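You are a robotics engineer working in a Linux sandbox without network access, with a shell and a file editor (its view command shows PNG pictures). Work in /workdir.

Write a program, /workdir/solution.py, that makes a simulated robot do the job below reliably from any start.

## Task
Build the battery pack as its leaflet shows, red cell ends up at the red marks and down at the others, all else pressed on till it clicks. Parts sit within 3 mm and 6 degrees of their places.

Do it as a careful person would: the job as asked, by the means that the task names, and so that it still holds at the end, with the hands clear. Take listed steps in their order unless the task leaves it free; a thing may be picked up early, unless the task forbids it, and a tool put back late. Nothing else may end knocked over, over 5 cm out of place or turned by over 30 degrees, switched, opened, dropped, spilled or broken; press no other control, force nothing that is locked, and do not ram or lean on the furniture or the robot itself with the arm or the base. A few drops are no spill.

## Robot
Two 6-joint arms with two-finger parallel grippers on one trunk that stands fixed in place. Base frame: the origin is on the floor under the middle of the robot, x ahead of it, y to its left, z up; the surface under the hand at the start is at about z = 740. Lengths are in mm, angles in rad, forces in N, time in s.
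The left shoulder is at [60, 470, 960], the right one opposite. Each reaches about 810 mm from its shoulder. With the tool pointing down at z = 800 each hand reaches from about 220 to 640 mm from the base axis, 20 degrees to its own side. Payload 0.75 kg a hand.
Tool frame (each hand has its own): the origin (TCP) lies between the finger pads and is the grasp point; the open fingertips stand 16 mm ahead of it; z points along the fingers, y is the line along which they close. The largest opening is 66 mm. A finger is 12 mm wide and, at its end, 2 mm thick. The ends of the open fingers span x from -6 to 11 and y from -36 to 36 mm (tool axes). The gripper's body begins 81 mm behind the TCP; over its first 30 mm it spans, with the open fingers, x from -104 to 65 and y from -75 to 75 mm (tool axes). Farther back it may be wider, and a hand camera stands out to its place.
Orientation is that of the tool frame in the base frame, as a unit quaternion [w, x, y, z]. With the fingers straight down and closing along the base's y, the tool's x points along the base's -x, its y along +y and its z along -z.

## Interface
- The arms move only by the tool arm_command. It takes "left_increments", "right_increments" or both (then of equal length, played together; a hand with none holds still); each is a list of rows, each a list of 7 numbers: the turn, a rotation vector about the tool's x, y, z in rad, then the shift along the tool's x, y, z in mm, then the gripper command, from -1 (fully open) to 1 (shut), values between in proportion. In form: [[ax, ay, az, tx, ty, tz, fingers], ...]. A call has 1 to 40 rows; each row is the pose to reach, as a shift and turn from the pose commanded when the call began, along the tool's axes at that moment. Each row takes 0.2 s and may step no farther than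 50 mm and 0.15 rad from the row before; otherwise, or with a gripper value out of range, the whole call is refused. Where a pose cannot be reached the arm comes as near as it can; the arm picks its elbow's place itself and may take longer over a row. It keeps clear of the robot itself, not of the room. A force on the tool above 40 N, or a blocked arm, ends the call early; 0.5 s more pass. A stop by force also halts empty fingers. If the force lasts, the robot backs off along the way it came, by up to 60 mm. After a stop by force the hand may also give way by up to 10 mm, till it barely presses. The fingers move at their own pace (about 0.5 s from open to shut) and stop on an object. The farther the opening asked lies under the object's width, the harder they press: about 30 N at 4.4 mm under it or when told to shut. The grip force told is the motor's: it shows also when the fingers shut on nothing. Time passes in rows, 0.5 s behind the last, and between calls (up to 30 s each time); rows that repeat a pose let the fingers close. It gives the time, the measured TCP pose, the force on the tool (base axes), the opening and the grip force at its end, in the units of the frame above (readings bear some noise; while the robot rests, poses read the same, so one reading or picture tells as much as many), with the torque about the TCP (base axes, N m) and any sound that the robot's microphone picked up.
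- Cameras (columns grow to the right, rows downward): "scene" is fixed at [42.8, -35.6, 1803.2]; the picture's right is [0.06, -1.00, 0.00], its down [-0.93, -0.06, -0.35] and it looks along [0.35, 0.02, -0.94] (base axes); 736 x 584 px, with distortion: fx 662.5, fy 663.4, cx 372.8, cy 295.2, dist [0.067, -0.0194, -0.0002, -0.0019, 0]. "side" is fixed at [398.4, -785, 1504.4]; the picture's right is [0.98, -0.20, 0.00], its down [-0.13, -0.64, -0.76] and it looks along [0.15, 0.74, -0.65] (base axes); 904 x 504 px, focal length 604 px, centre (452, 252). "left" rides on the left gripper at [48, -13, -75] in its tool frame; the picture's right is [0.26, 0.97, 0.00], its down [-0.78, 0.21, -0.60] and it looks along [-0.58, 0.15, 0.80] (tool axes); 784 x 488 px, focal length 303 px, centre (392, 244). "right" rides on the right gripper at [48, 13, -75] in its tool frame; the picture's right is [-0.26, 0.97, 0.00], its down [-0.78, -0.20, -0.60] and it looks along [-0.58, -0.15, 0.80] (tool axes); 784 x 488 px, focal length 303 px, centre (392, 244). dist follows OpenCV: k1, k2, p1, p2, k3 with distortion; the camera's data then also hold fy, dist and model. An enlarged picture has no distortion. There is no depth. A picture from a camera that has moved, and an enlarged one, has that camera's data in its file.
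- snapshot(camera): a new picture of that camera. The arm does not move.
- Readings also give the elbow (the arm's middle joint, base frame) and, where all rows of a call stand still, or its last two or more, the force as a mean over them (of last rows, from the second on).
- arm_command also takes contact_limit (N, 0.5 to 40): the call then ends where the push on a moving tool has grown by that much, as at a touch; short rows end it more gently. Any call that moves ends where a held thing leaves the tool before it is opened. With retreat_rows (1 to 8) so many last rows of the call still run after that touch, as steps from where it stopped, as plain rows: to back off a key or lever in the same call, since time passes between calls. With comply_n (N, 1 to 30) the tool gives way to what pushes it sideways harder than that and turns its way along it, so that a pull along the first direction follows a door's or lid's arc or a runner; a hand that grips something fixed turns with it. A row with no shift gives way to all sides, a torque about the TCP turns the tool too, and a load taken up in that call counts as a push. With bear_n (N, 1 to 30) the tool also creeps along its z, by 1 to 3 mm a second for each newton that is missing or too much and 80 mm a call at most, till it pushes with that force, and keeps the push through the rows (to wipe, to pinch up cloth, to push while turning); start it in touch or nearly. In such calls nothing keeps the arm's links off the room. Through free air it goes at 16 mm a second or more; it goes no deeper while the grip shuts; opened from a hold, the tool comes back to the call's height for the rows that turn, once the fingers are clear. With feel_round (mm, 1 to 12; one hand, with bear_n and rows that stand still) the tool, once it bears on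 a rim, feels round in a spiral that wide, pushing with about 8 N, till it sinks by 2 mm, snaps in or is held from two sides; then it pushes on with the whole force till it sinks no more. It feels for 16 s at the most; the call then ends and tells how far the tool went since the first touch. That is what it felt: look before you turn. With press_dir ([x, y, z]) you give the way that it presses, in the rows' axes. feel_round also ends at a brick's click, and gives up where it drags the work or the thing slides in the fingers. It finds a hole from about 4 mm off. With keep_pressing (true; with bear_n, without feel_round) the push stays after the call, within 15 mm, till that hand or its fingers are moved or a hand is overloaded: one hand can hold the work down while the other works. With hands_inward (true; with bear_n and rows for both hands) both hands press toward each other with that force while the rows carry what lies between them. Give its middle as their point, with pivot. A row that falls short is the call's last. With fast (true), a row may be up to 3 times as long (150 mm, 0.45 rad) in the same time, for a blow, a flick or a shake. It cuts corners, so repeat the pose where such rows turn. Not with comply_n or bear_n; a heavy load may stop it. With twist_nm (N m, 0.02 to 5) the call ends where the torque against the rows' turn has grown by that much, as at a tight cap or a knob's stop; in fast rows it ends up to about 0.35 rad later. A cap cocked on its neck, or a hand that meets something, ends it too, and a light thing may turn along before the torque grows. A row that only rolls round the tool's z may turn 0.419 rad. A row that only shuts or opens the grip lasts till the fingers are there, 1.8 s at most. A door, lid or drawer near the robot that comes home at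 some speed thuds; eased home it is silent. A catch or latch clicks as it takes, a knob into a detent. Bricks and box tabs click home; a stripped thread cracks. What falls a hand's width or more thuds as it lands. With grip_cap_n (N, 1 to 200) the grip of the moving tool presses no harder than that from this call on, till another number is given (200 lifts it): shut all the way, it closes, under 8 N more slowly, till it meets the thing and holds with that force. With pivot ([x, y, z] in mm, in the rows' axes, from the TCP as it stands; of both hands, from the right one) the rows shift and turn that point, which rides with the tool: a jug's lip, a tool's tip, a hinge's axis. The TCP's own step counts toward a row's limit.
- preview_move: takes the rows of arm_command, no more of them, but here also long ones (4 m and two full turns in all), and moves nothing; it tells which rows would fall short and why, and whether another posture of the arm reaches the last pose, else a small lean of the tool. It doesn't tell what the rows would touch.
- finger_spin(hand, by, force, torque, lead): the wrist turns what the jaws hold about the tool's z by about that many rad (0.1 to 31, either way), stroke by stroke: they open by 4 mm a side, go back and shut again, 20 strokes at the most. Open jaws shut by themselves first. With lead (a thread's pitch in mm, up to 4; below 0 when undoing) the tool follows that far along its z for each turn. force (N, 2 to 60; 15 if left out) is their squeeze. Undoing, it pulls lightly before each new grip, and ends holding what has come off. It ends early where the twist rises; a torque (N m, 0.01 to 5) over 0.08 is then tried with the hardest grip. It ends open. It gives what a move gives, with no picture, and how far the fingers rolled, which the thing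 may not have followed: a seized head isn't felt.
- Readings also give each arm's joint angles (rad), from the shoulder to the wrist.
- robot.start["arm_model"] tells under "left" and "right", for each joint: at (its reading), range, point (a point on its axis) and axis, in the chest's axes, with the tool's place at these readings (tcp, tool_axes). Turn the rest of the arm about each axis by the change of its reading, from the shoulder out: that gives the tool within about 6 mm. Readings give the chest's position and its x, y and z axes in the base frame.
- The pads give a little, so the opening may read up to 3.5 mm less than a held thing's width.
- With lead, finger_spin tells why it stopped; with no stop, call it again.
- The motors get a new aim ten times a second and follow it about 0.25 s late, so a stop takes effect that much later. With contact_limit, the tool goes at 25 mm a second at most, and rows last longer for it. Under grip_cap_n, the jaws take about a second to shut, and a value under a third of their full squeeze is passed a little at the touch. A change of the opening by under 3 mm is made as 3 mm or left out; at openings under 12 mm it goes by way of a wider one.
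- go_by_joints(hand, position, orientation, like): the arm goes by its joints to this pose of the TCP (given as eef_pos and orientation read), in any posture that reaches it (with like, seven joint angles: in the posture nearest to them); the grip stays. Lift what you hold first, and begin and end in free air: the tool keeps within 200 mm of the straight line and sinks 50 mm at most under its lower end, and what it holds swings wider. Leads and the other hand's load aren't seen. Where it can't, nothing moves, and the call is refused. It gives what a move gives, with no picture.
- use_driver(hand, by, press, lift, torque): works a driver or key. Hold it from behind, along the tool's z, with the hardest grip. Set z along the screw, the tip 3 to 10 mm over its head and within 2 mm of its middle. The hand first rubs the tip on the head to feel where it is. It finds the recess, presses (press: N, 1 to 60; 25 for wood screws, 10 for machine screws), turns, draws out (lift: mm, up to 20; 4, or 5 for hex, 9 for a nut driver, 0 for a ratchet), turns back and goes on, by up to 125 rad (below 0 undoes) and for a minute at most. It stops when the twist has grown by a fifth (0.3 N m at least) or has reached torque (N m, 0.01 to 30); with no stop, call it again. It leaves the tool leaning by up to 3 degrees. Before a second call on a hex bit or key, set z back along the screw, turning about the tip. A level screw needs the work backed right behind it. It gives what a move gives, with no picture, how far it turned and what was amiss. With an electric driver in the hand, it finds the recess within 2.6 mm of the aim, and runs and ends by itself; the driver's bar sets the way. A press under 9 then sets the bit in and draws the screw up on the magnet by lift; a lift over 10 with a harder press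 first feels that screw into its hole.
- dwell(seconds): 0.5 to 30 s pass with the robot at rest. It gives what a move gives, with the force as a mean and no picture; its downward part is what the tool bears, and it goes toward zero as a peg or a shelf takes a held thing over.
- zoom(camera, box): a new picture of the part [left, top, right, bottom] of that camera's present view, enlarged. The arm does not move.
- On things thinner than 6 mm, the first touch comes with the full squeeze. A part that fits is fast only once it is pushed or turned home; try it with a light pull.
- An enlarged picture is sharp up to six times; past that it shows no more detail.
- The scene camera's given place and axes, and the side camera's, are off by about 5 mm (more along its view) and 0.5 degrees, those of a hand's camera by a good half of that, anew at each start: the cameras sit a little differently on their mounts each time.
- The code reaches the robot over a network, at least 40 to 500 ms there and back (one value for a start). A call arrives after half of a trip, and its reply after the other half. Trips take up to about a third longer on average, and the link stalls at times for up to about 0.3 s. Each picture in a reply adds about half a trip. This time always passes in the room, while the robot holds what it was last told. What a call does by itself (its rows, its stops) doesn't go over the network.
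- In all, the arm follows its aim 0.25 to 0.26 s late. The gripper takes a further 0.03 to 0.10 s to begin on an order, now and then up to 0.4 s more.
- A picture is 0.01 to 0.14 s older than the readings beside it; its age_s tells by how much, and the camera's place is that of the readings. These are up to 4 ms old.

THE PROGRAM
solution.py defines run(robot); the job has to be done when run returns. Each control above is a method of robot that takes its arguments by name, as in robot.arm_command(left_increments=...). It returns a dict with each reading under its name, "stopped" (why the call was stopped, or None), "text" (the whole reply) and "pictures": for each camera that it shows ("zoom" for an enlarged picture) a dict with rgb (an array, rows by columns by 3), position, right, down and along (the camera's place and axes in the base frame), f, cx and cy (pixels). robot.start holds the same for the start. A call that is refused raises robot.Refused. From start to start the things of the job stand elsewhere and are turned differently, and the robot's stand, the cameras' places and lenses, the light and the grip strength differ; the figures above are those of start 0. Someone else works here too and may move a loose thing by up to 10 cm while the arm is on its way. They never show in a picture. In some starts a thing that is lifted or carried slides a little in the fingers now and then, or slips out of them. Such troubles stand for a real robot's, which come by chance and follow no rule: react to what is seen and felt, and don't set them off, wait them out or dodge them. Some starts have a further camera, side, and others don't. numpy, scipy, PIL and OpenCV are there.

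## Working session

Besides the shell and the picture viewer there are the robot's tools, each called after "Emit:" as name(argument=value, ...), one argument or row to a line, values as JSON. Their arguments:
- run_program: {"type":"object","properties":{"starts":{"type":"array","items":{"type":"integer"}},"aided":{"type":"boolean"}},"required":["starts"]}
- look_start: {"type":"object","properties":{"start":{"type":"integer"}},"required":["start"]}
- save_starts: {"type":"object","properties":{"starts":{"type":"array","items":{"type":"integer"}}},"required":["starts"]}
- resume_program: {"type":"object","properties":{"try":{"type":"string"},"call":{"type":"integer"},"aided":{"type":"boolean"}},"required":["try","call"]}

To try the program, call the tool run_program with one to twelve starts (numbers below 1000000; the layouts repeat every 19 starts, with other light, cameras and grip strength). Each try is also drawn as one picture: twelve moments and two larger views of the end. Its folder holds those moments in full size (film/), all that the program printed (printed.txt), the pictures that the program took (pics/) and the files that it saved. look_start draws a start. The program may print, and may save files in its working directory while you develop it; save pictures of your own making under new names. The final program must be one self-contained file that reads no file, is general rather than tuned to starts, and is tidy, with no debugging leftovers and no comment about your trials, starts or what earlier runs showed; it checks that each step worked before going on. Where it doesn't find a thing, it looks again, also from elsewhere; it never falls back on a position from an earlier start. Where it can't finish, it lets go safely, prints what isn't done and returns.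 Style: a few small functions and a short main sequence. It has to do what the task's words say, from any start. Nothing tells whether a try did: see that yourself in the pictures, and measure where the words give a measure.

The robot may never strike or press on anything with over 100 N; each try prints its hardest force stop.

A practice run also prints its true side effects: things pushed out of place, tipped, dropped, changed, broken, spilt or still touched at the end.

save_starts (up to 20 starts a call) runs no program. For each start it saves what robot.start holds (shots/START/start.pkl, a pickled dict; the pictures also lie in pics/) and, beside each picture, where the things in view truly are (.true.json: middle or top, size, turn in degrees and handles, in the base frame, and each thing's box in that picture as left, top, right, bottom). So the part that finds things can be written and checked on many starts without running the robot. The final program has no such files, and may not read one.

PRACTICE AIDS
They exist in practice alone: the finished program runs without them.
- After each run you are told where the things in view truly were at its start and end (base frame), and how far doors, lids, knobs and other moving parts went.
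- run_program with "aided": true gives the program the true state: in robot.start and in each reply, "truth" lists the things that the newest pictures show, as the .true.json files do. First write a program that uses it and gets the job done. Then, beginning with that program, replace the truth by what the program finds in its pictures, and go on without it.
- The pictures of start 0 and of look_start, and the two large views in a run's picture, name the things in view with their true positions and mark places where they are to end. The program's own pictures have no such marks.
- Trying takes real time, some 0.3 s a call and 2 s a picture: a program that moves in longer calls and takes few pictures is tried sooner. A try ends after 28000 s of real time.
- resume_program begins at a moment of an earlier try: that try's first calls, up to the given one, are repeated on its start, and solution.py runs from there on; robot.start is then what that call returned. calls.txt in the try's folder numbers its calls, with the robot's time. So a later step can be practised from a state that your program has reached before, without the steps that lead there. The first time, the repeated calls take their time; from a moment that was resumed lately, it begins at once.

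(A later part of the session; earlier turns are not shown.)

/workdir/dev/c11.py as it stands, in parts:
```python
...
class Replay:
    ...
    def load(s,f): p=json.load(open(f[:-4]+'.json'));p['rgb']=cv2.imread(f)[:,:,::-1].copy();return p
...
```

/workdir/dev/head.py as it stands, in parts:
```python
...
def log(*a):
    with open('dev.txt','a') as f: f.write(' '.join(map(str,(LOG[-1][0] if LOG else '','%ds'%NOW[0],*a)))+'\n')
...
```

```bash
cd /workdir; grep -n -B14 -A10 "stopped go_by" runs/043_start185/dev.txt | cut -c1-260 | head -60; echo; grep -E "SETBACK|STOCK|TAKEN (board|fuse|term|gauge|lid|button)|press|heard|BUILT 1[0-9]|PUSHED|inspect" runs/043_start188/dev.txt | cut -c1-230 | tail -60; for d in runs/043_*; do echo $d $(grep -c "heard.*snap" $d/dev.txt) $(grep -c "heard.*pop" $d/dev.txt) $(grep -c "heard.*thud" $d/dev.txt); done
```

```text
41-323 386s    lower 6 [ 0.7 -0.2  0.1] [-0.2  0.7 -0. ] [0.0, 1.1, 2.5]
42-327 392s TAKEN cell left final 5.5 w 18.4 17.1 lean32 head47 camup tiltY-0 [496. 184. 784.] -> lean37 head-75 camup tiltY0 [524.  13. 787.] tip [ 0.  -2.4 16. ]
43-328 395s refused go_by_joints it found no way there; nothing moved
44-335 402s   sight q0.73 part [ 3.2  1.  -0.  -0.8  3.3 -1.3] pack [ 0.3  0.  -0.  -0.4  0.8  0.3] [336, 335]
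45-339 409s    lower 4 [ 0.  -0.2 -0.4] [  0.2  -0.  -51.1] [1.2, -0.1, 2.5]
46-341 409s   sight q0.69 part [-0.2 -0.1 -1.1 -0.2  0.5 -1.6] pack [-0.1  0.   0.   0.1 -0.2 -0.7] [342, 341]
47-348 417s    lower 7 [-0.  -0.1  1.1] [  0.9  -1.6 -18.3] [0.0, -0.6, 3.0]
48-354 422s   sight q0.81 part [-0.2 -0.4 -1.3 -0.8  0.9  2. ] pack [-0.  -0.3  0.6 -0.6  1.3  1.3] [355, 354]
49-354 422s   inspect [-0.2 -0.1 -1.9] [ 0.1 -0.5  0.7]
50-354 422s BUILT 2 cell
51-359 430s   locate cell q0.80 [604.5 216.2 784.1] moved [ 0.5 -0.4  4.5 -1.1 -2.5  0.5] [360]
52-363 434s    lower 3 [0.3 0.3 0.1] [  0.    0.8 -29.1] [2.6, -1.6, 3.1]
53-372 440s    lower 8 [-0.2  0.8  0.3] [ 1.2 -0.6  3.6] [-5.1, 3.5, 2.0]
54-376 447s TAKEN cell left final 6.8 w 18.4 16.7 lean30 head12 camdn tiltY0 [606. 219. 784.] -> lean31 head-59 camdn tiltY0 [502. -27. 788.] tip [-0.  -0.9 12.5]
55:377 448s !! stopped go_by_joints stopped (left hand): the held thing left the tool; the commanded pose is now the measured one 
56-377 448s    heard  thud
57-377 448s insert SETBACK the left arm was stopped on its way
58-377 448s fit SETBACK the left arm was stopped on its way
59-380 452s lay_down SETBACK the cell is not in the fingers
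60-380 452s put_away SETBACK the cell is not in the fingers
61-396 456s SEARCH [0, 0, 1, 0, 0, 0, 0]
62-420 503s SEARCHED [0, 0, 1, 0, 0, 0, 0]
63-420 503s STOCK holder [  0.    0.  -89.3] [512.7 -27.  751. ] li[ 327 -162  783] bo[ 469 -221  769] ce[413 -53 784] ce[438 136 784] ce[474 228 784] ce[583 153 784] ce[560 189 784] ce[560 287 784] ce[500 287 784] te[600 266 766] fu[378  51 756] ga[466 283 75
64-423 510s   locate cell q0.78 [437.1 133.5 784.8] moved [ 0.4 -0.4 -3.  -0.6 -2.2  1.2] [424]
65-427 514s    lower 3 [0.3 0.2 0.4] [  0.7   0.2 -28. ] [0.9, -0.9, 3.7]

648 918s   inspect [-0.1 -0.4  0.7] [-0.2  0.3 -0.9]
709 1006s   inspect [-0.   0.2 -1.8] [ 0.1  0.3 -0.9]
759 1080s   inspect [-0.5 -0.6 -0.6] [-0.6  0.1 -0.6]
759 1080s BUILT 10 cell
779 1112s take SETBACK the board is not in the fingers
779 1112s fit SETBACK the board is not in the fingers
797 1120s STOCK holder [  0.    0.  -91.8] [513.1 -30.9 751. ] li[ 569 -305  778] bo[ 465 -225  767] te[452  83 765] fu[370 180 756] ga[399 -26 759] bu[ 393 -108  758] bu[ 418 -224  758]
815 1160s TAKEN board right final 7.0 w 21 20.4 lean30 head91 camdn tiltY1 [ 465. -225.  761.] -> lean30 head88 camdn tiltY-0 [513. -31. 821.] tip [-2.6  0.   5.6]
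852 1217s    heard  snap
853 1218s    press 9 F 19.9 miss [ 0.8  0.6 -0. ] [-0.1 -0.7 -0.3]
859 1224s   inspect [-0.2 -0.3  0.1] [-0.4  0.   0.6]
859 1224s BUILT 11 board
880 1258s TAKEN fuse left final 5.5 w 19.0 18.0 lean23 head111 camup tiltY0 [369. 182. 756.] -> lean68 head-2 camdn tiltY0 [513.   2. 833.] tip [ 0.  -1.2  6.1]
940 1326s    press 34 F 31.8 miss [-1.8  3.3  1.5] [1.9 1.7 3.9]
955 1343s inspect SETBACK the fuse is not in its place
955 1343s confirm SETBACK the fuse is not in its place
955 1343s insert SETBACK the fuse is not in its place
955 1343s fit SETBACK the fuse is not in its place
975 1359s STOCK holder [ -0.    0.  -92.8] [514.9 -32.8 751. ] fu[514   1 839] li[ 569 -305  779] te[452  83 765] ga[399 -26 759] bu[ 393 -108  758] bu[ 418 -224  758]
1005 1436s TAKEN fuse left final 5.9 w 19.0 18.0 lean60 head-1 camup tiltY-1 [516.   1. 837.] -> lean38 head-3 camup tiltY-0 [517.   1. 833.] tip [0.  0.5 2.5]
1063 1510s    press 27 F 33.3 miss [ 1.4 -0.   0.2] [ 0.3  0.  -5. ]
1067 1512s insert SETBACK the fuse has slid too far in the fingers
1067 1512s fit SETBACK the fuse has slid too far in the fingers
1109 1558s STOCK holder [ -0.   -0.  -97.5] [515.6 -10.3 751. ] li[ 569 -305  778] te[452  84 766] fu[387  42 756] ga[399 -26 759] bu[ 393 -108  758] bu[ 418 -224  758]
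1129 1597s TAKEN fuse left final 5.7 w 19.0 18.0 lean24 head-3 camup tiltY-0 [389.  42. 756.] -> lean67 head-7 camdn tiltY0 [520.  23. 833.] tip [ 0.  -1.   6.3]
1172 1647s    heard  snap
1173 1648s    press 17 F 21.4 miss [ 1.3 -0.1  1.9] [-0.6  0.1 -0.5]
1179 1654s   inspect [-0.8  0.3 -1.7] [ 0.3  0.2 -0.2]
1179 1654s BUILT 12 fuse
1200 1686s TAKEN terminal block left final 5.3 w 26.0 24.9 lean38 head38 camdn tiltY-0 [452.  84. 759.] -> lean37 head-8 camdn tiltY-0 [516. -10. 833.] tip [ 0.  -2.7  5.7]
1228 1724s    heard  snap
1229 1725s    press 8 F 18.5 miss [ 0.8 -0.7  0.9] [-0.8  0.2 -0.3]
1235 1731s   inspect [ 0.2  1.7 -0.8] [-0.1  0.1  0.4]
1235 1731s BUILT 13 terminal block
1258 1769s TAKEN gauge right final 6.3 w 24.0 23.1 lean18 head89 camup tiltY1 [399. -20. 759.] -> lean73 head82 camdn tiltY0 [512. -44. 833.] tip [5.4 0.  8.1]
1293 1815s    heard  snap
1294 1816s    press 6 F 13.5 miss [-1.1  0.8  0.1] [ 0.1 -0.1 -0.3]
1300 1823s   inspect [ 0.3  0.6 -1.6] [-0.7 -0.5 -0.8]
1300 1823s BUILT 14 gauge
1325 1861s TAKEN lid right final 7.0 w 54 53.1 lean37 head92 camup tiltY0 [ 569. -305.  748.] -> lean38 head83 camup tiltY-0 [517.  -9. 795.] tip [-2.8 -0.  38.7]
1379 1950s    heard  snap
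1380 1951s    press 7 F 22.7 miss [ 0.3 -0.4  1.3] [-1.3 -0.5  0.7]
1386 1958s   inspect [-1.1 -0.4 -0.6] [ 0.4 -0.7 -0.4]
1386 1958s BUILT 15 lid
1410 2005s TAKEN button right relay 3.8 w 17.0 16.5 lean21 head-49 camup tiltY0 [ 392. -109.  758.] -> lean22 head90 camup tiltY-0 [375.  56. 758.] tip [-1.8  0.3  1.5]
1458 2078s TAKEN button left final 5.8 w 22.0 21.0 lean46 head-0 camdn tiltY-0 [375.  56. 758.] -> lean44 head-98 camup tiltY-0 [527.  45. 852.] tip [-1.7  0.   2.3]
1494 2127s   inspect [-0.6 -9.  -0.3] [0.8 0.1 1.2]
1514 2156s    heard  snap
1515 2157s    press 7 F 21.5 miss [ 0.  -0.2 -0.4] [ 0.2  0.3 -6.9]
1518 2162s   PUSHED left lean30 head-76 camdn tiltY-0
1522 2165s   inspect [-0.1 -3.   1. ] [0.4 0.1 0.2]
1522 2165s BUILT 16 button
1545 2207s TAKEN button right final 4.4 w 22.0 21.0 lean16 head10 camup tiltY0 [ 420. -224.  758.] -> lean74 head82 camdn tiltY0 [511. -62. 852.] tip [2.8 0.  2.9]
1583 2255s    press 14 F 33.9 miss [-0.1  0.2  1.1] [-0.3  0.3 -1.4]
1589 2262s   inspect [ 1.9  0.8 -1.2] [0.2 0.1 1.8]
1611 2293s    heard  snap
1612 2294s    press 9 F 22.6 miss [-0.5 -0.3 -0. ] [-0.1  0.3 -4. ]
1615 2299s   PUSHED right lean21 head16 camdn tiltY0
1619 2303s   inspect [-0.3 -2.1  0.1] [0.4 0.2 1.1]
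1619 2303s BUILT 17 button
runs/043_start172 8 1 0
runs/043_start173 7 0 0
runs/043_start182 7 0 0
runs/043_start183 8 1 0
runs/043_start185 0 0 1
runs/043_start187 7 0 0
runs/043_start188 7 0 0
runs/043_start189 7 0 0
runs/043_start193 7 0 0
runs/043_start195 7 0 0
runs/043_start196 7 0 0
runs/043_start200 7 0 0
```

View /workdir/runs/043_start185/film.png

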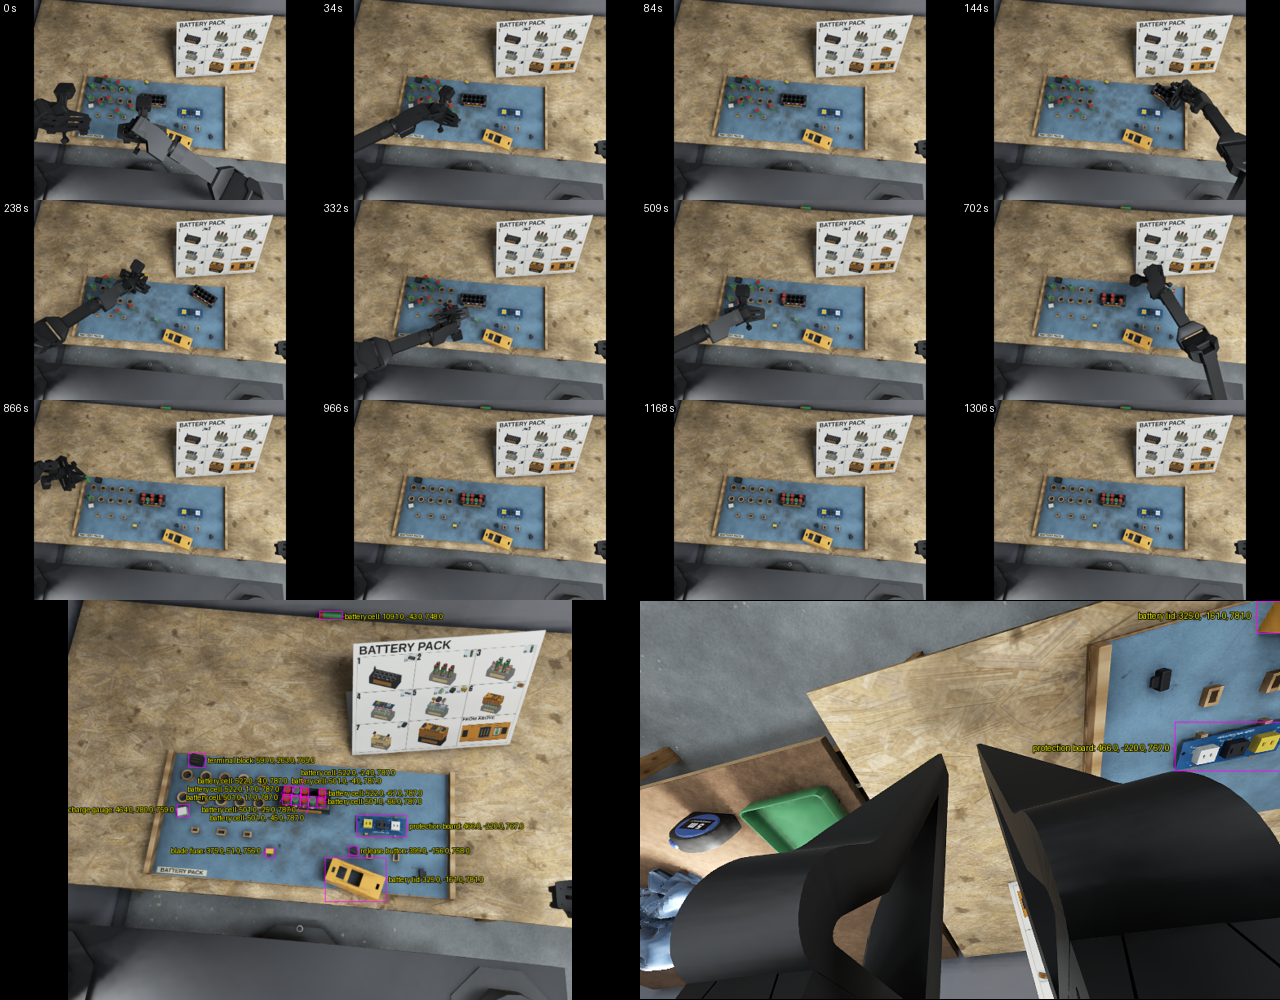

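```bash
cd /workdir; awk '$1>=900 && $1<=1112' runs/043_start188/dev.txt | cut -c1-200; cd dev; python - <<'E'
import pickle,numpy as np
np.set_printoptions(suppress=True,precision=1,linewidth=200)
L=pickle.load(open('/workdir/runs/043_start188/log.pkl','rb'))
for n,name,k,r,m in L:
    if (1000<=n<=1010 or 1034<=n<=1092) and 'left_width' in r:
        print(n,m,name[:3],k.get('hand','') or [a[:1] for a in k if 'incr' in a],np.array(k['position']) if 'position' in k else '',np.array(r['left_eef_pos']),np.array(r['left_ft_force']),r['left_width'],r.get('stopped') or '',r.get('heard',''))
E
```

```text
904 1288s    lower 11 [-1.1  1.   0.4] [ 0.2 -0.3 -7.6] [-3.2, 7.6, 5.5]
906 1288s   sight q0.66 part [ 0.7 -0.2 -1.1 -0.1 -0.2  0.1] pack [-0.  -0.  -0.   0.1  0.1 -0. ] [911, 910]
940 1326s    press 34 F 31.8 miss [-1.8  3.3  1.5] [1.9 1.7 3.9]
946 1332s   sight q0.66 part [  0.8 -20.6   0.3   0.4  -0.8   3.4] pack [-0.   0.1 -0.9  2.6 -0.9 -0.1] [951, 950]
955 1343s   sight q0.71 part [  0.6 -20.4   0.8  -3.2  -0.2   3.5] pack [-0.1  0.1 -0.1 -0.5 -0.3  0. ] [960, 955, 959]
955 1343s inspect SETBACK the fuse is not in its place
955 1343s confirm SETBACK the fuse is not in its place
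955 1343s insert SETBACK the fuse is not in its place
955 1343s fit SETBACK the fuse is not in its place
975 1359s STOCK holder [ -0.    0.  -92.8] [514.9 -32.8 751. ] fu[514   1 839] li[ 569 -305  779] te[452  83 765] ga[399 -26 759] bu[ 393 -108  758] bu[ 418 -224  758]
978 1375s   locate fuse q0.75 [513.6   2.5 848.1] moved [ -1.1 -23.2  -1.1  -0.6   1.2   8.8] [983]
982 1388s   locate fuse q0.64 [508.4   1.6 847.2] moved [ -2.1 -56.6  -0.4  -5.2  -0.9  -0.9] [987]
985 1397s   locate fuse q0.86 [514.6   1.3 839.5] moved [ 2.3 77.8  1.   6.1 -0.4 -7.7] [990]
989 1409s   locate fuse q0.71 [513.8   1.6 840.2] moved [ 0.5  0.5 -0.1 -0.8  0.3  0.7] [994]
992 1420s    lower 2 [-0.   0.2  0.2] [ -0.4  -0.4 -27.9] [-1.0, 0.3, 2.2]
1001 1429s    lower 8 [0.1 0.2 0.1] [ 0.4  0.4 -0.3] [0.9, -1.9, 2.4]
1005 1436s TAKEN fuse left final 5.9 w 19.0 18.0 lean60 head-1 camup tiltY-1 [516.   1. 837.] -> lean38 head-3 camup tiltY-0 [517.   1. 833.] tip [0.  0.5 2.5]
1011 1443s   sight q0.68 part [ 0.5  0.3  0.1 -0.4  0.   0.5] pack [-0.1 -0.2 -4.5 -4.3 -7.4  0.3] [1016, 1015]
1019 1457s   sight q0.72 part [-0.2  0.7  0.1  0.   0.1 -0.3] pack [-0.2  0.3 -0.  -0.2 -1.2  0.4] [1024, 1023]
1021 1463s    lower 2 [-0.5 -0.2  0.2] [  0.8  -1.4 -19.1] [-4.2, 5.3, 1.8]
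1023 1463s   sight q0.75 part [-0.3  0.1 -0.4  0.2 -0.2 -0.1] pack [-0.   0.  -0.  -0.1 -0.2 -0.2] [1028, 1027]
1034 1478s    lower 11 [0.7 0.4 0.8] [-2.6  0.9 -8. ] [-0.2, -1.6, 11.2]
1036 1478s   sight q0.76 part [ 0.3  0.2  0.2 -0.5 -0.  -0. ] pack [ 0.1  0.4  0.1  1.2 -0.9  0. ] [1041, 1040]
1063 1510s    press 27 F 33.3 miss [ 1.4 -0.   0.2] [ 0.3  0.  -5. ]
1067 1512s   sight q0.77 part [-0.3 -1.1 -0.2  0.4 -0.7  3.7] pack [-0.1 -0.3 -0.  -0.1 -0.8  0.1] [1072, 1071]
1067 1512s insert SETBACK the fuse has slid too far in the fingers
1067 1512s fit SETBACK the fuse has slid too far in the fingers
1090 1547s    lower 15 [0.4 0.6 1.4] [-1.6  2.2 -3.3] [-6.5, 9.9, 16.3]
1094 1554s LAID fuse [387.5  41.9 756.1]
1109 1558s STOCK holder [ -0.   -0.  -97.5] [515.6 -10.3 751. ] li[ 569 -305  778] te[452  84 766] fu[387  42 756] ga[399 -26 759] bu[ 393 -108  758] bu[ 418 -224  758]
1112 1575s   locate fuse q0.91 [386.3  41.3 758.1] moved [ 0.1 -0.   0.  -0.6 -0.5  2.1] [1117]
1000 1005 arm ['l']  [494.8  -9.  857.8] [ 0.6 -1.1  2.7] 26.7  
1001 1006 arm ['l']  [494.8  -9.  856.2] [ 0.9 -1.9  2.4] 26.7  
1002 1007 arm ['l']  [494.9  -8.4 853.6] [-2.1  4.2  3.5] 18.6  
1003 1008 arm ['l']  [494.9  -8.4 853.6] [-2.5  4.2  3.7] 18.0  
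1004 1009 arm ['l']  [495.   -8.3 853.5] [ 1.5 -0.4 -3.3] 18.0  
1005 1010 arm ['l']  [492.8  -6.1 885.7] [  9.7 -15.  -19.8] 18.0  
1006 1011 go_ left [505.2  -4.4 906.1] [502.1  -1.7 895.1] [-7.  10.6 -0.1] 18.0  
1007 1012 dwe []  [502.2  -2.7 895. ] [-7.7 12.1  1. ] 18.0  
1008 1013 go_ right [547.3 -99.  966.4] [502.6  -2.6 895.1] [-7.4  9.4 -0.8] 18.0  
1009 1014 dwe []  [502.7  -2.7 895.1] [-6.5  9.6  0.2] 18.0  
1034 1039 arm ['l']  [503.8 -11.6 859.8] [-0.2 -1.6 11.2] 18.0  
1037 1042 arm ['l']  [503.8 -12.  859.6] [-2.6  3.9 11.7] 18.0  
1038 1043 arm ['l']  [503.9 -12.2 859.5] [-3.8  4.  12.5] 18.0  
1039 1044 arm ['l']  [504.  -12.2 859.6] [-5.   5.5 11.6] 18.0  
1040 1045 arm ['l']  [504.  -12.1 859.6] [-3.3  7.4 11.2] 18.0  
1041 1046 arm ['l']  [504.  -12.  859.6] [ 1.9 -3.1 14.3] 18.0  
1042 1047 arm ['l']  [504.1 -12.  859.6] [-2.6  4.8 14.6] 18.0  
1043 1048 arm ['l']  [504.1 -11.9 859.6] [-2.6  5.6 14.1] 18.0  
1044 1049 arm ['l']  [504.  -11.9 859.6] [ 5.5 -6.8 17.4] 18.0  
1045 1050 arm ['l']  [504.  -11.8 859.6] [ 4.  -6.4 17.1] 18.0  
1046 1051 arm ['l']  [504.  -11.8 859.5] [ 3.9 -5.  19. ] 18.0  
1047 1052 arm ['l']  [503.9 -11.8 859.5] [ 6.9 -9.4 20.6] 18.0  
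1048 1053 arm ['l']  [503.9 -11.7 859.6] [-4.   7.1 18.4] 18.0  
1049 1054 arm ['l']  [503.8 -11.6 859.6] [ 4.4 -4.9 21.7] 18.0  
1050 1055 arm ['l']  [503.9 -11.7 859.4] [  6.4 -10.3  25.2] 18.0  
1051 1056 arm ['l']  [503.8 -11.6 859.5] [ 1.3  0.4 24.3] 18.0  
1052 1057 arm ['l']  [503.7 -11.6 859.4] [ 3.5 -5.4 25.5] 18.0  
1053 1058 arm ['l']  [503.7 -11.6 859.4] [ 6.2 -6.8 27. ] 18.0  
1054 1059 arm ['l']  [503.7 -11.5 859.4] [ 1.9 -2.4 27.8] 18.0  
1055 1060 arm ['l']  [503.7 -11.5 859.3] [ 3.8 -4.8 28.5] 18.0  
1056 1061 arm ['l']  [503.7 -11.5 859.3] [ 3.4 -4.3 29.1] 18.0  
1057 1062 arm ['l']  [503.4 -11.5 859. ] [ 0.7 -1.3 28.3] 18.0  
1058 1063 arm ['l']  [503.3 -11.4 858.9] [-0.1  0.1 30.7] 18.0  
1059 1064 arm ['l']  [503.4 -11.6 858.2] [-1.2  2.6 29.8] 18.0  
1060 1065 arm ['l']  [503.2 -11.5 857.8] [ 4.7 -5.7 31.5] 18.0  
1061 1066 arm ['l']  [502.9 -11.5 857.3] [ 1.5  0.7 31.5] 18.0  
1062 1067 arm ['l']  [502.9 -11.5 857. ] [ 0.7  1.3 33.3] 18.0  
1063 1068 arm ['l']  [503.1 -11.7 856.8] [-8.1 11.9  9.4] 18.0  
1064 1069 arm ['l']  [503.4 -11.2 857.5] [-3.1  4.2 -2.2] 18.0  
1065 1070 arm ['l']  [503.3 -10.5 865.7] [ 1.5 -0.5 -5.1] 18.0  
1068 1073 arm ['l']  [503.5 -11.6 869.2] [ 4.5 -5.5 -3.2] 18.0  
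1069 1074 arm ['l']  [503.5  -9.9 895.1] [ 1.3 -0.8 -5.4] 18.0  
1070 1075 go_ right [ 293.7 -539.1 1003.5] [503.6 -10.7 896.6] [ 1.5 -0.9 -4.9] 18.0  
1071 1076 dwe []  [503.7 -10.8 897.4] [ 1.2 -1.7 -5.1] 18.0  
1072 1077 go_ left [442.8   3.7 966. ] [442.9   3.7 942.9] [  6.7 -12.2  -2.9] 18.0  
1073 1078 go_ left [378.3  30.9 900.6] [378.2  32.6 890.7] [ 1.9 -4.   0.2] 18.0  
1074 1079 dwe []  [378.2  32.9 890.7] [ 2.5 -5.1 -0.4] 18.0  
1076 1081 arm ['l']  [373.6  35.  874.8] [ 0.  -1.6  3.2] 18.0  
1077 1082 arm ['l']  [372.4  33.7 853.2] [ 0.9 -0.6  2.5] 18.0  
1078 1083 arm ['l']  [371.7  33.5 833.6] [ 0.2 -2.5  2.8] 18.0  
1079 1084 arm ['l']  [370.9  32.5 813.1] [ 0.  -2.1  3.3] 18.0  
1080 1085 arm ['l']  [370.9  34.1 798.6] [-1.3  0.2  2.4] 18.0  
1081 1086 arm ['l']  [371.   34.4 787.8] [-2.6  4.3  4.2] 18.0  
1082 1087 arm ['l']  [371.5  34.1 783.9] [-2.9  5.9  3.4] 18.0  
1083 1088 arm ['l']  [371.8  33.4 779.3] [-2.4  6.7  3.5] 18.0  
1084 1089 arm ['l']  [371.9  32.9 777.1] [-2.9  7.   4.5] 18.0  
1085 1090 arm ['l']  [372.   32.9 775.6] [-2.2  5.6  4.3] 18.0  
1086 1091 arm ['l']  [372.6  32.6 774.5] [-3.4  7.6  5.7] 18.0  
1087 1092 arm ['l']  [372.6  30.9 774.5] [-2.1  3.1  5.6] 18.0  
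1088 1093 arm ['l']  [372.7  30.9 774.5] [-3.   6.9  9.4] 18.0  
1089 1094 arm ['l']  [372.8  30.8 774.4] [-5.2 10.1 13.4] 18.0  
1090 1095 arm ['l']  [373.1  30.4 774.4] [-6.5  9.9 16.3] 18.0  
1091 1096 arm ['l']  [373.5  28.6 774.2] [-2.5  5.4 11.5] 27.0  
1092 1097 arm ['l']  [373.4  28.2 774.7] [ 1.6 -6.  -6.7] 27.0  
```

```bash
cd /workdir; ls; cat final.py; wc -l src/*.py
```

```text
__pycache__
d.sh
dev
final.py
mk.sh
pics
runs
shots
solution.py
src
start0
v
import glob
head='''"""Builds the battery pack: ten cells, the board, its three plugs, the lid and two buttons.

Parts are found by fitting their shapes to the pictures. The arms are first calibrated on the holder; each part is then
picked up, lined up over its seat by both hands' cameras, lowered, pressed till it clicks, and looked at once more.
The steps are listed in STEPS, and the main sequence is run(), at the end.
"""
'''
open('solution.py','w').write(head+'\n'+'\n\n\n'.join(open(f).read().strip('\n') for f in sorted(glob.glob('src/*.py')))+'\n')
  157 src/a_geom.py
  192 src/b_fit.py
  121 src/c_parts.py
  235 src/d_scene.py
  370 src/e_arm.py
  138 src/f_plan.py
  280 src/g_job.py
  311 src/h_work.py
 1804 total
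```

```bash
cd /workdir; python final.py && python -m py_compile solution.py && wc -l solution.py && diff dev/solution_038.py solution.py; grep -n -i -E "open\(|pickle|truth|imwrite|debug|TODO|start [0-9]|run [0-9]|trial" solution.py; python -m pyflakes solution.py 2>&1 | head
```

```text
1823 solution.py
727c727
< DROOP = np.array([0, .015, 0, 0, 0, 0])  # how far the joints end under their aims after a swing, at least
---
> DROOP = .015, .037  # how far the shoulder ends under its aim after a swing: when it comes down, and when it sticks low
885c885
<         """Go to a pose in free air, by way of a higher one where the height map asks for it."""
---
>         """Go to a pose in free air, by way of a higher one where the height map asks for it; with a part, rather end too high."""
887c887
<         offset = self.errors[:6] + DROOP
---
>         offset = self.errors[:6] + np.eye(6)[1] * DROOP[bool(self.load.solids)]
1798c1798
<         """Do something; after a setback, clear the hands, look over the table and try anew."""
---
>         """Do something; after a setback, or a search that finds nothing, clear the hands, look over the table and try anew."""
1806c1806
<             except (Setback, self.robot.Refused) as setback:
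---
>             except (Setback, self.robot.Refused, ValueError) as setback:
python3.13: No module named pyflakes
```

```bash
cd /workdir; sed -n '/^STEPS/,$p' solution.py | head -150; tail -60 solution.py
```

```text
STEPS = ([(CELL, shift(x, y, 36.5)) for x, y in HOLES if x % 42 == 0]
         + [(CELL, shift(x, y, 36.5) @ ON_HEAD) for x, y in HOLES if x % 42]
         + [(BOARD, shift(z=70)), (FUSE, shift(-34, 0, 82.1)), (BLOCK, shift(0, 0, 82.1)), (GAUGE, shift(34, 0, 82.1)),
            (LID, shift(z=44.3)), (BUTTON, shift(-54, 0, 100.7)), (BUTTON, shift(54, 0, 100.7))])
BASES = {CELL: HOLDER, BOARD: HOLDER, FUSE: BOARD, BLOCK: BOARD, GAUGE: BOARD, LID: HOLDER, BUTTON: LID}
HIGH_GROUND = np.maximum(TRUNK, MAT + 85)


class Bench:
    """The arms, the holder with what is built onto it, and the loose parts."""

    def __init__(self, robot):
        self.robot, self.link = robot, Link(robot)
        self.arms = [Arm(self.link, "left"), Arm(self.link, "right")]
        self.survey, self.stands, self.built, self.loose = None, NOTHING, [], []
        self.failed, self.doubts = [], []  # tool poses that did not work, and things that were not where they seemed

    def things(self, *without):
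        return [thing for thing in [self.holder] + self.built + self.loose if thing not in without]

    def heights(self, *without):
        return with_shape(self.survey.fixed, shapes(self.things(*without))) if self.survey else HIGH_GROUND

    def room(self, *without):
        return Room(self.arms, self.heights(*without), self.failed)

    def other(self, arm):
        return self.arms[arm is self.arms[0]]

    def base(self, kind):
        return next(thing for thing in self.things() if thing.kind is BASES[kind])

    def pack(self):
        """The holder with all that is built onto it, in the holder's frame."""
        return shapes([self.holder] + self.built).at(inv(self.holder.T))

    def move_pack(self, move):
        for thing in [self.holder] + self.built:
            thing.T = move @ thing.T

    def level_pack(self):
        self.move_pack(level(self.holder.T) @ inv(self.holder.T))

    def park(self, *arms):
        for arm in arms:
            arm.travel(arm.home, self.heights())
            if arm.opening != NARROW:
                arm.set_fingers(NARROW)

    def get_ready(self):
        """Find the holder, and calibrate the arms and the scene camera on it."""
        self.park(*self.arms)
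        survey = Survey(panorama(self.robot), np.eye(4))
        found = survey.find(HOLDER, 1, [])
        if not found:
            raise Setback("the holder is not in sight")
        self.holder, seen = found[0], level(found[0].T)
        calibrate(self.arms, self.holder, np.maximum(survey.fixed, HIGH_GROUND))
        self.correction, self.site = self.holder.T @ inv(seen), self.holder.T
        self.take_stock()
        self.stands = sum((STANDS.at(thing.T) for thing in self.loose if thing.kind is BOARD), NOTHING)
        self.survey.fixed = with_shape(self.survey.fixed, self.stands)

    def missing(self, kind):
        return sum(step[0] is kind for step in STEPS) - sum(thing.kind is kind for thing in self.things())

    def search(self, least=.8):
        """Look for the missing parts in the survey's view. Tells whether all are found."""
        for kind in PARTS:
            self.loose += self.survey.find(kind, self.missing(kind), self.things(), self.doubts, least)
        return not any(map(self.missing, PARTS))

    def search_by_hand(self):
        """Look for the missing parts with the hands' cameras; failing that, make do with what the scene hints at."""
        scene = self.survey.view
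        for arm in self.arms:
            for x in (480, 630, 330):
                spot = np.array([x, 170 * arm.side, MAT])
                arm.travel(facing(spot, 0, (x - 300) / 10 * DEG, 0, 200), np.maximum(self.heights(), HIGH_GROUND))
                self.survey.see(arm.look(spot, 115))
                if self.search():
                    return self.park(arm)
            self.park(arm)
        self.survey.see(scene)
        self.search(.5)

    def take_stock(self):
        """Look over the table for the pack and for all parts that are not yet in it."""
        self.survey = Survey(panorama(self.robot), self.correction)
        self.survey.fixed = with_shape(self.survey.fixed, self.stands)
        self.level_pack()
        pack, T = self.pack(), self.holder.T
        view = self.survey.view.around(self.holder.middle(), 200)
        turned = [T @ pose(Z * a * DEG) for a in range(-45, 46, 5)]
        here, there = (best_fit(match_resting(view, pack, guesses, radius, 1)) for guesses, radius in (([T], 5), (turned, 120)))
        if there[1] > here[1] + .1:
            self.move_pack(level(there[0]) @ inv(self.holder.T))
        before, self.loose = self.loose, [thing for thing in self.loose if thing.perched]
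        self.search()
        heights = self.heights()
        for thing in before:  # what is missing may lie on the pack, if it was last over it
            if self.missing(thing.kind) and not thing.perched and norm((thing.middle() - self.holder.middle())[:2]) < 65:
                thing.T = raised(thing.T, -max(clearance(thing.T[None], thing.kind.corners, heights)[0], 0))
                if thing not in self.doubts:
                    thing.perched = True
                    self.loose.append(thing)
        if any(map(self.missing, PARTS)):
            self.search_by_hand()

    # ---- choosing moves

    def barred(self, *things):
        """Where nothing is to be laid down: round the holder's own place, behind it, and near these things."""
        along, across, _ = np.moveaxis(apply(inv(self.site), np.dstack([GRID, GRID[..., 0] * 0])), -1, 0)
        barred = (abs(along) < 105) & (across > -50)
        for thing in things:
            barred |= norm(GRID - thing.middle()[:2], axis=2) < 150
        return barred

    def plan(self, things, goal):
        """The best move that brings one of these parts to the goal, or nearer to it."""
        kind = things[0].kind
        there = self.room(*(thing for thing in things if thing.perched or kind is HOLDER)).rate(kind, goal, slack=kind.drop)
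        plans = [Plan(self.arms, thing, self.room(thing).rate(kind, thing.T, there.best().max(0) > NEVER), there)
                 for thing in things]
        for thing in things:
            if max(plan.score for plan in plans) < 3:
                plans.append(relay(thing, self.room(thing), self.barred(), there))
        return max(plans, key=lambda plan: plan.score)

    def blockers(self, thing):
        """The things that have to go before a part can be taken."""
        def ease(*without):
            return self.room(thing, *without).ways_to_take(thing).scores.max()
        near = [other for other in [self.holder] * (not self.built) + self.loose
                if other is not thing and norm(other.middle() - thing.middle()) < 220]
        enough = min(ease(*near) - .4, 1.2)
        for other in list(near):
            if ease(*(t for t in near if t is not other)) >= enough:
                near.remove(other)
        return near

    def make_way(self, thing):
        """The moves that take away something that bars the way to a part."""
        return [relay(other, self.room(other), self.barred(thing)) for other in self.blockers(thing) if other is not self.holder]

    def cut_off(self):
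        """The parts that the grown pack would bar the way to."""
        later = Room(self.arms, with_shape(self.survey.fixed, box(130, 54, 0, 108).at(self.site)))
        bare = Room(self.arms, self.survey.fixed)
            things = [thing for thing in self.loose if thing.kind is kind]
            if not things:
                raise Setback(f"no {kind.name} is in sight")
            handy = ([thing for thing in things if thing.perched] or
                     [thing for thing in things if kind is not CELL or thing.T[2, 2] * seat[2, 2] > -.5] or things)
            plan = self.plan(handy, self.holder.T @ seat)
            return plan if plan.score > NEVER else max([plan] + self.make_way(plan.thing), key=lambda plan: plan.score)

        for _ in range(6):
            plan = self.take(choose)
            if plan.final:
                return self.insert(plan)
            self.lay_down(plan)
        raise Setback(f"no grip suits the {kind.name}")

    def put_away(self):
        """Lay down what is held, and take both hands out of the way."""
        for arm in self.arms:
            if apply(arm.tool(), TIP)[2] < MAT + 120:
                if not self.carried or self.carried.arm is not arm:
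                    arm.set_fingers(max(arm.opening, NARROW))
                arm.rise(MAT + 135 - apply(arm.tool(), TIP)[2])
        plan = self.carried
        if plan:
            self.park(self.other(plan.arm))
            kind, room = plan.thing.kind, self.room(plan.thing)
            places = room.free_places(kind, self.barred()) + [plan.start]
            options = room.rate(kind.held_by([plan.grip], [plan.width], [0]), places, slack=6)
            scores = options.scores[self.arms.index(plan.arm), :, 0]
            plan.end = options.poses[scores.argmax()] if scores.max() > NEVER else plan.start
            self.lay_down(plan)
        self.park(*self.arms)

    def persist(self, tries, action, *details):
        """Do something; after a setback, or a search that finds nothing, clear the hands, look over the table and try anew."""
        for attempt in range(tries):
            try:
                if attempt:
                    self.put_away()
                if attempt and self.survey:
                    self.take_stock()
                return action(*details)
            except (Setback, self.robot.Refused, ValueError) as setback:
                print("setback:", setback)
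        raise Setback("too many setbacks")


def run(robot):
    job = Job(robot)
    try:
        job.persist(4, job.get_ready)
        job.persist(8, job.clear_the_back)
        for kind, seat in STEPS:
            job.persist(8, job.fit, kind, seat)
    except Setback:
        print("not done:", ", ".join(kind.name for kind, _ in STEPS[len(job.built):]))
    try:
        job.persist(4, job.put_away)
    except Setback:
        print("not done: clearing the hands")
```

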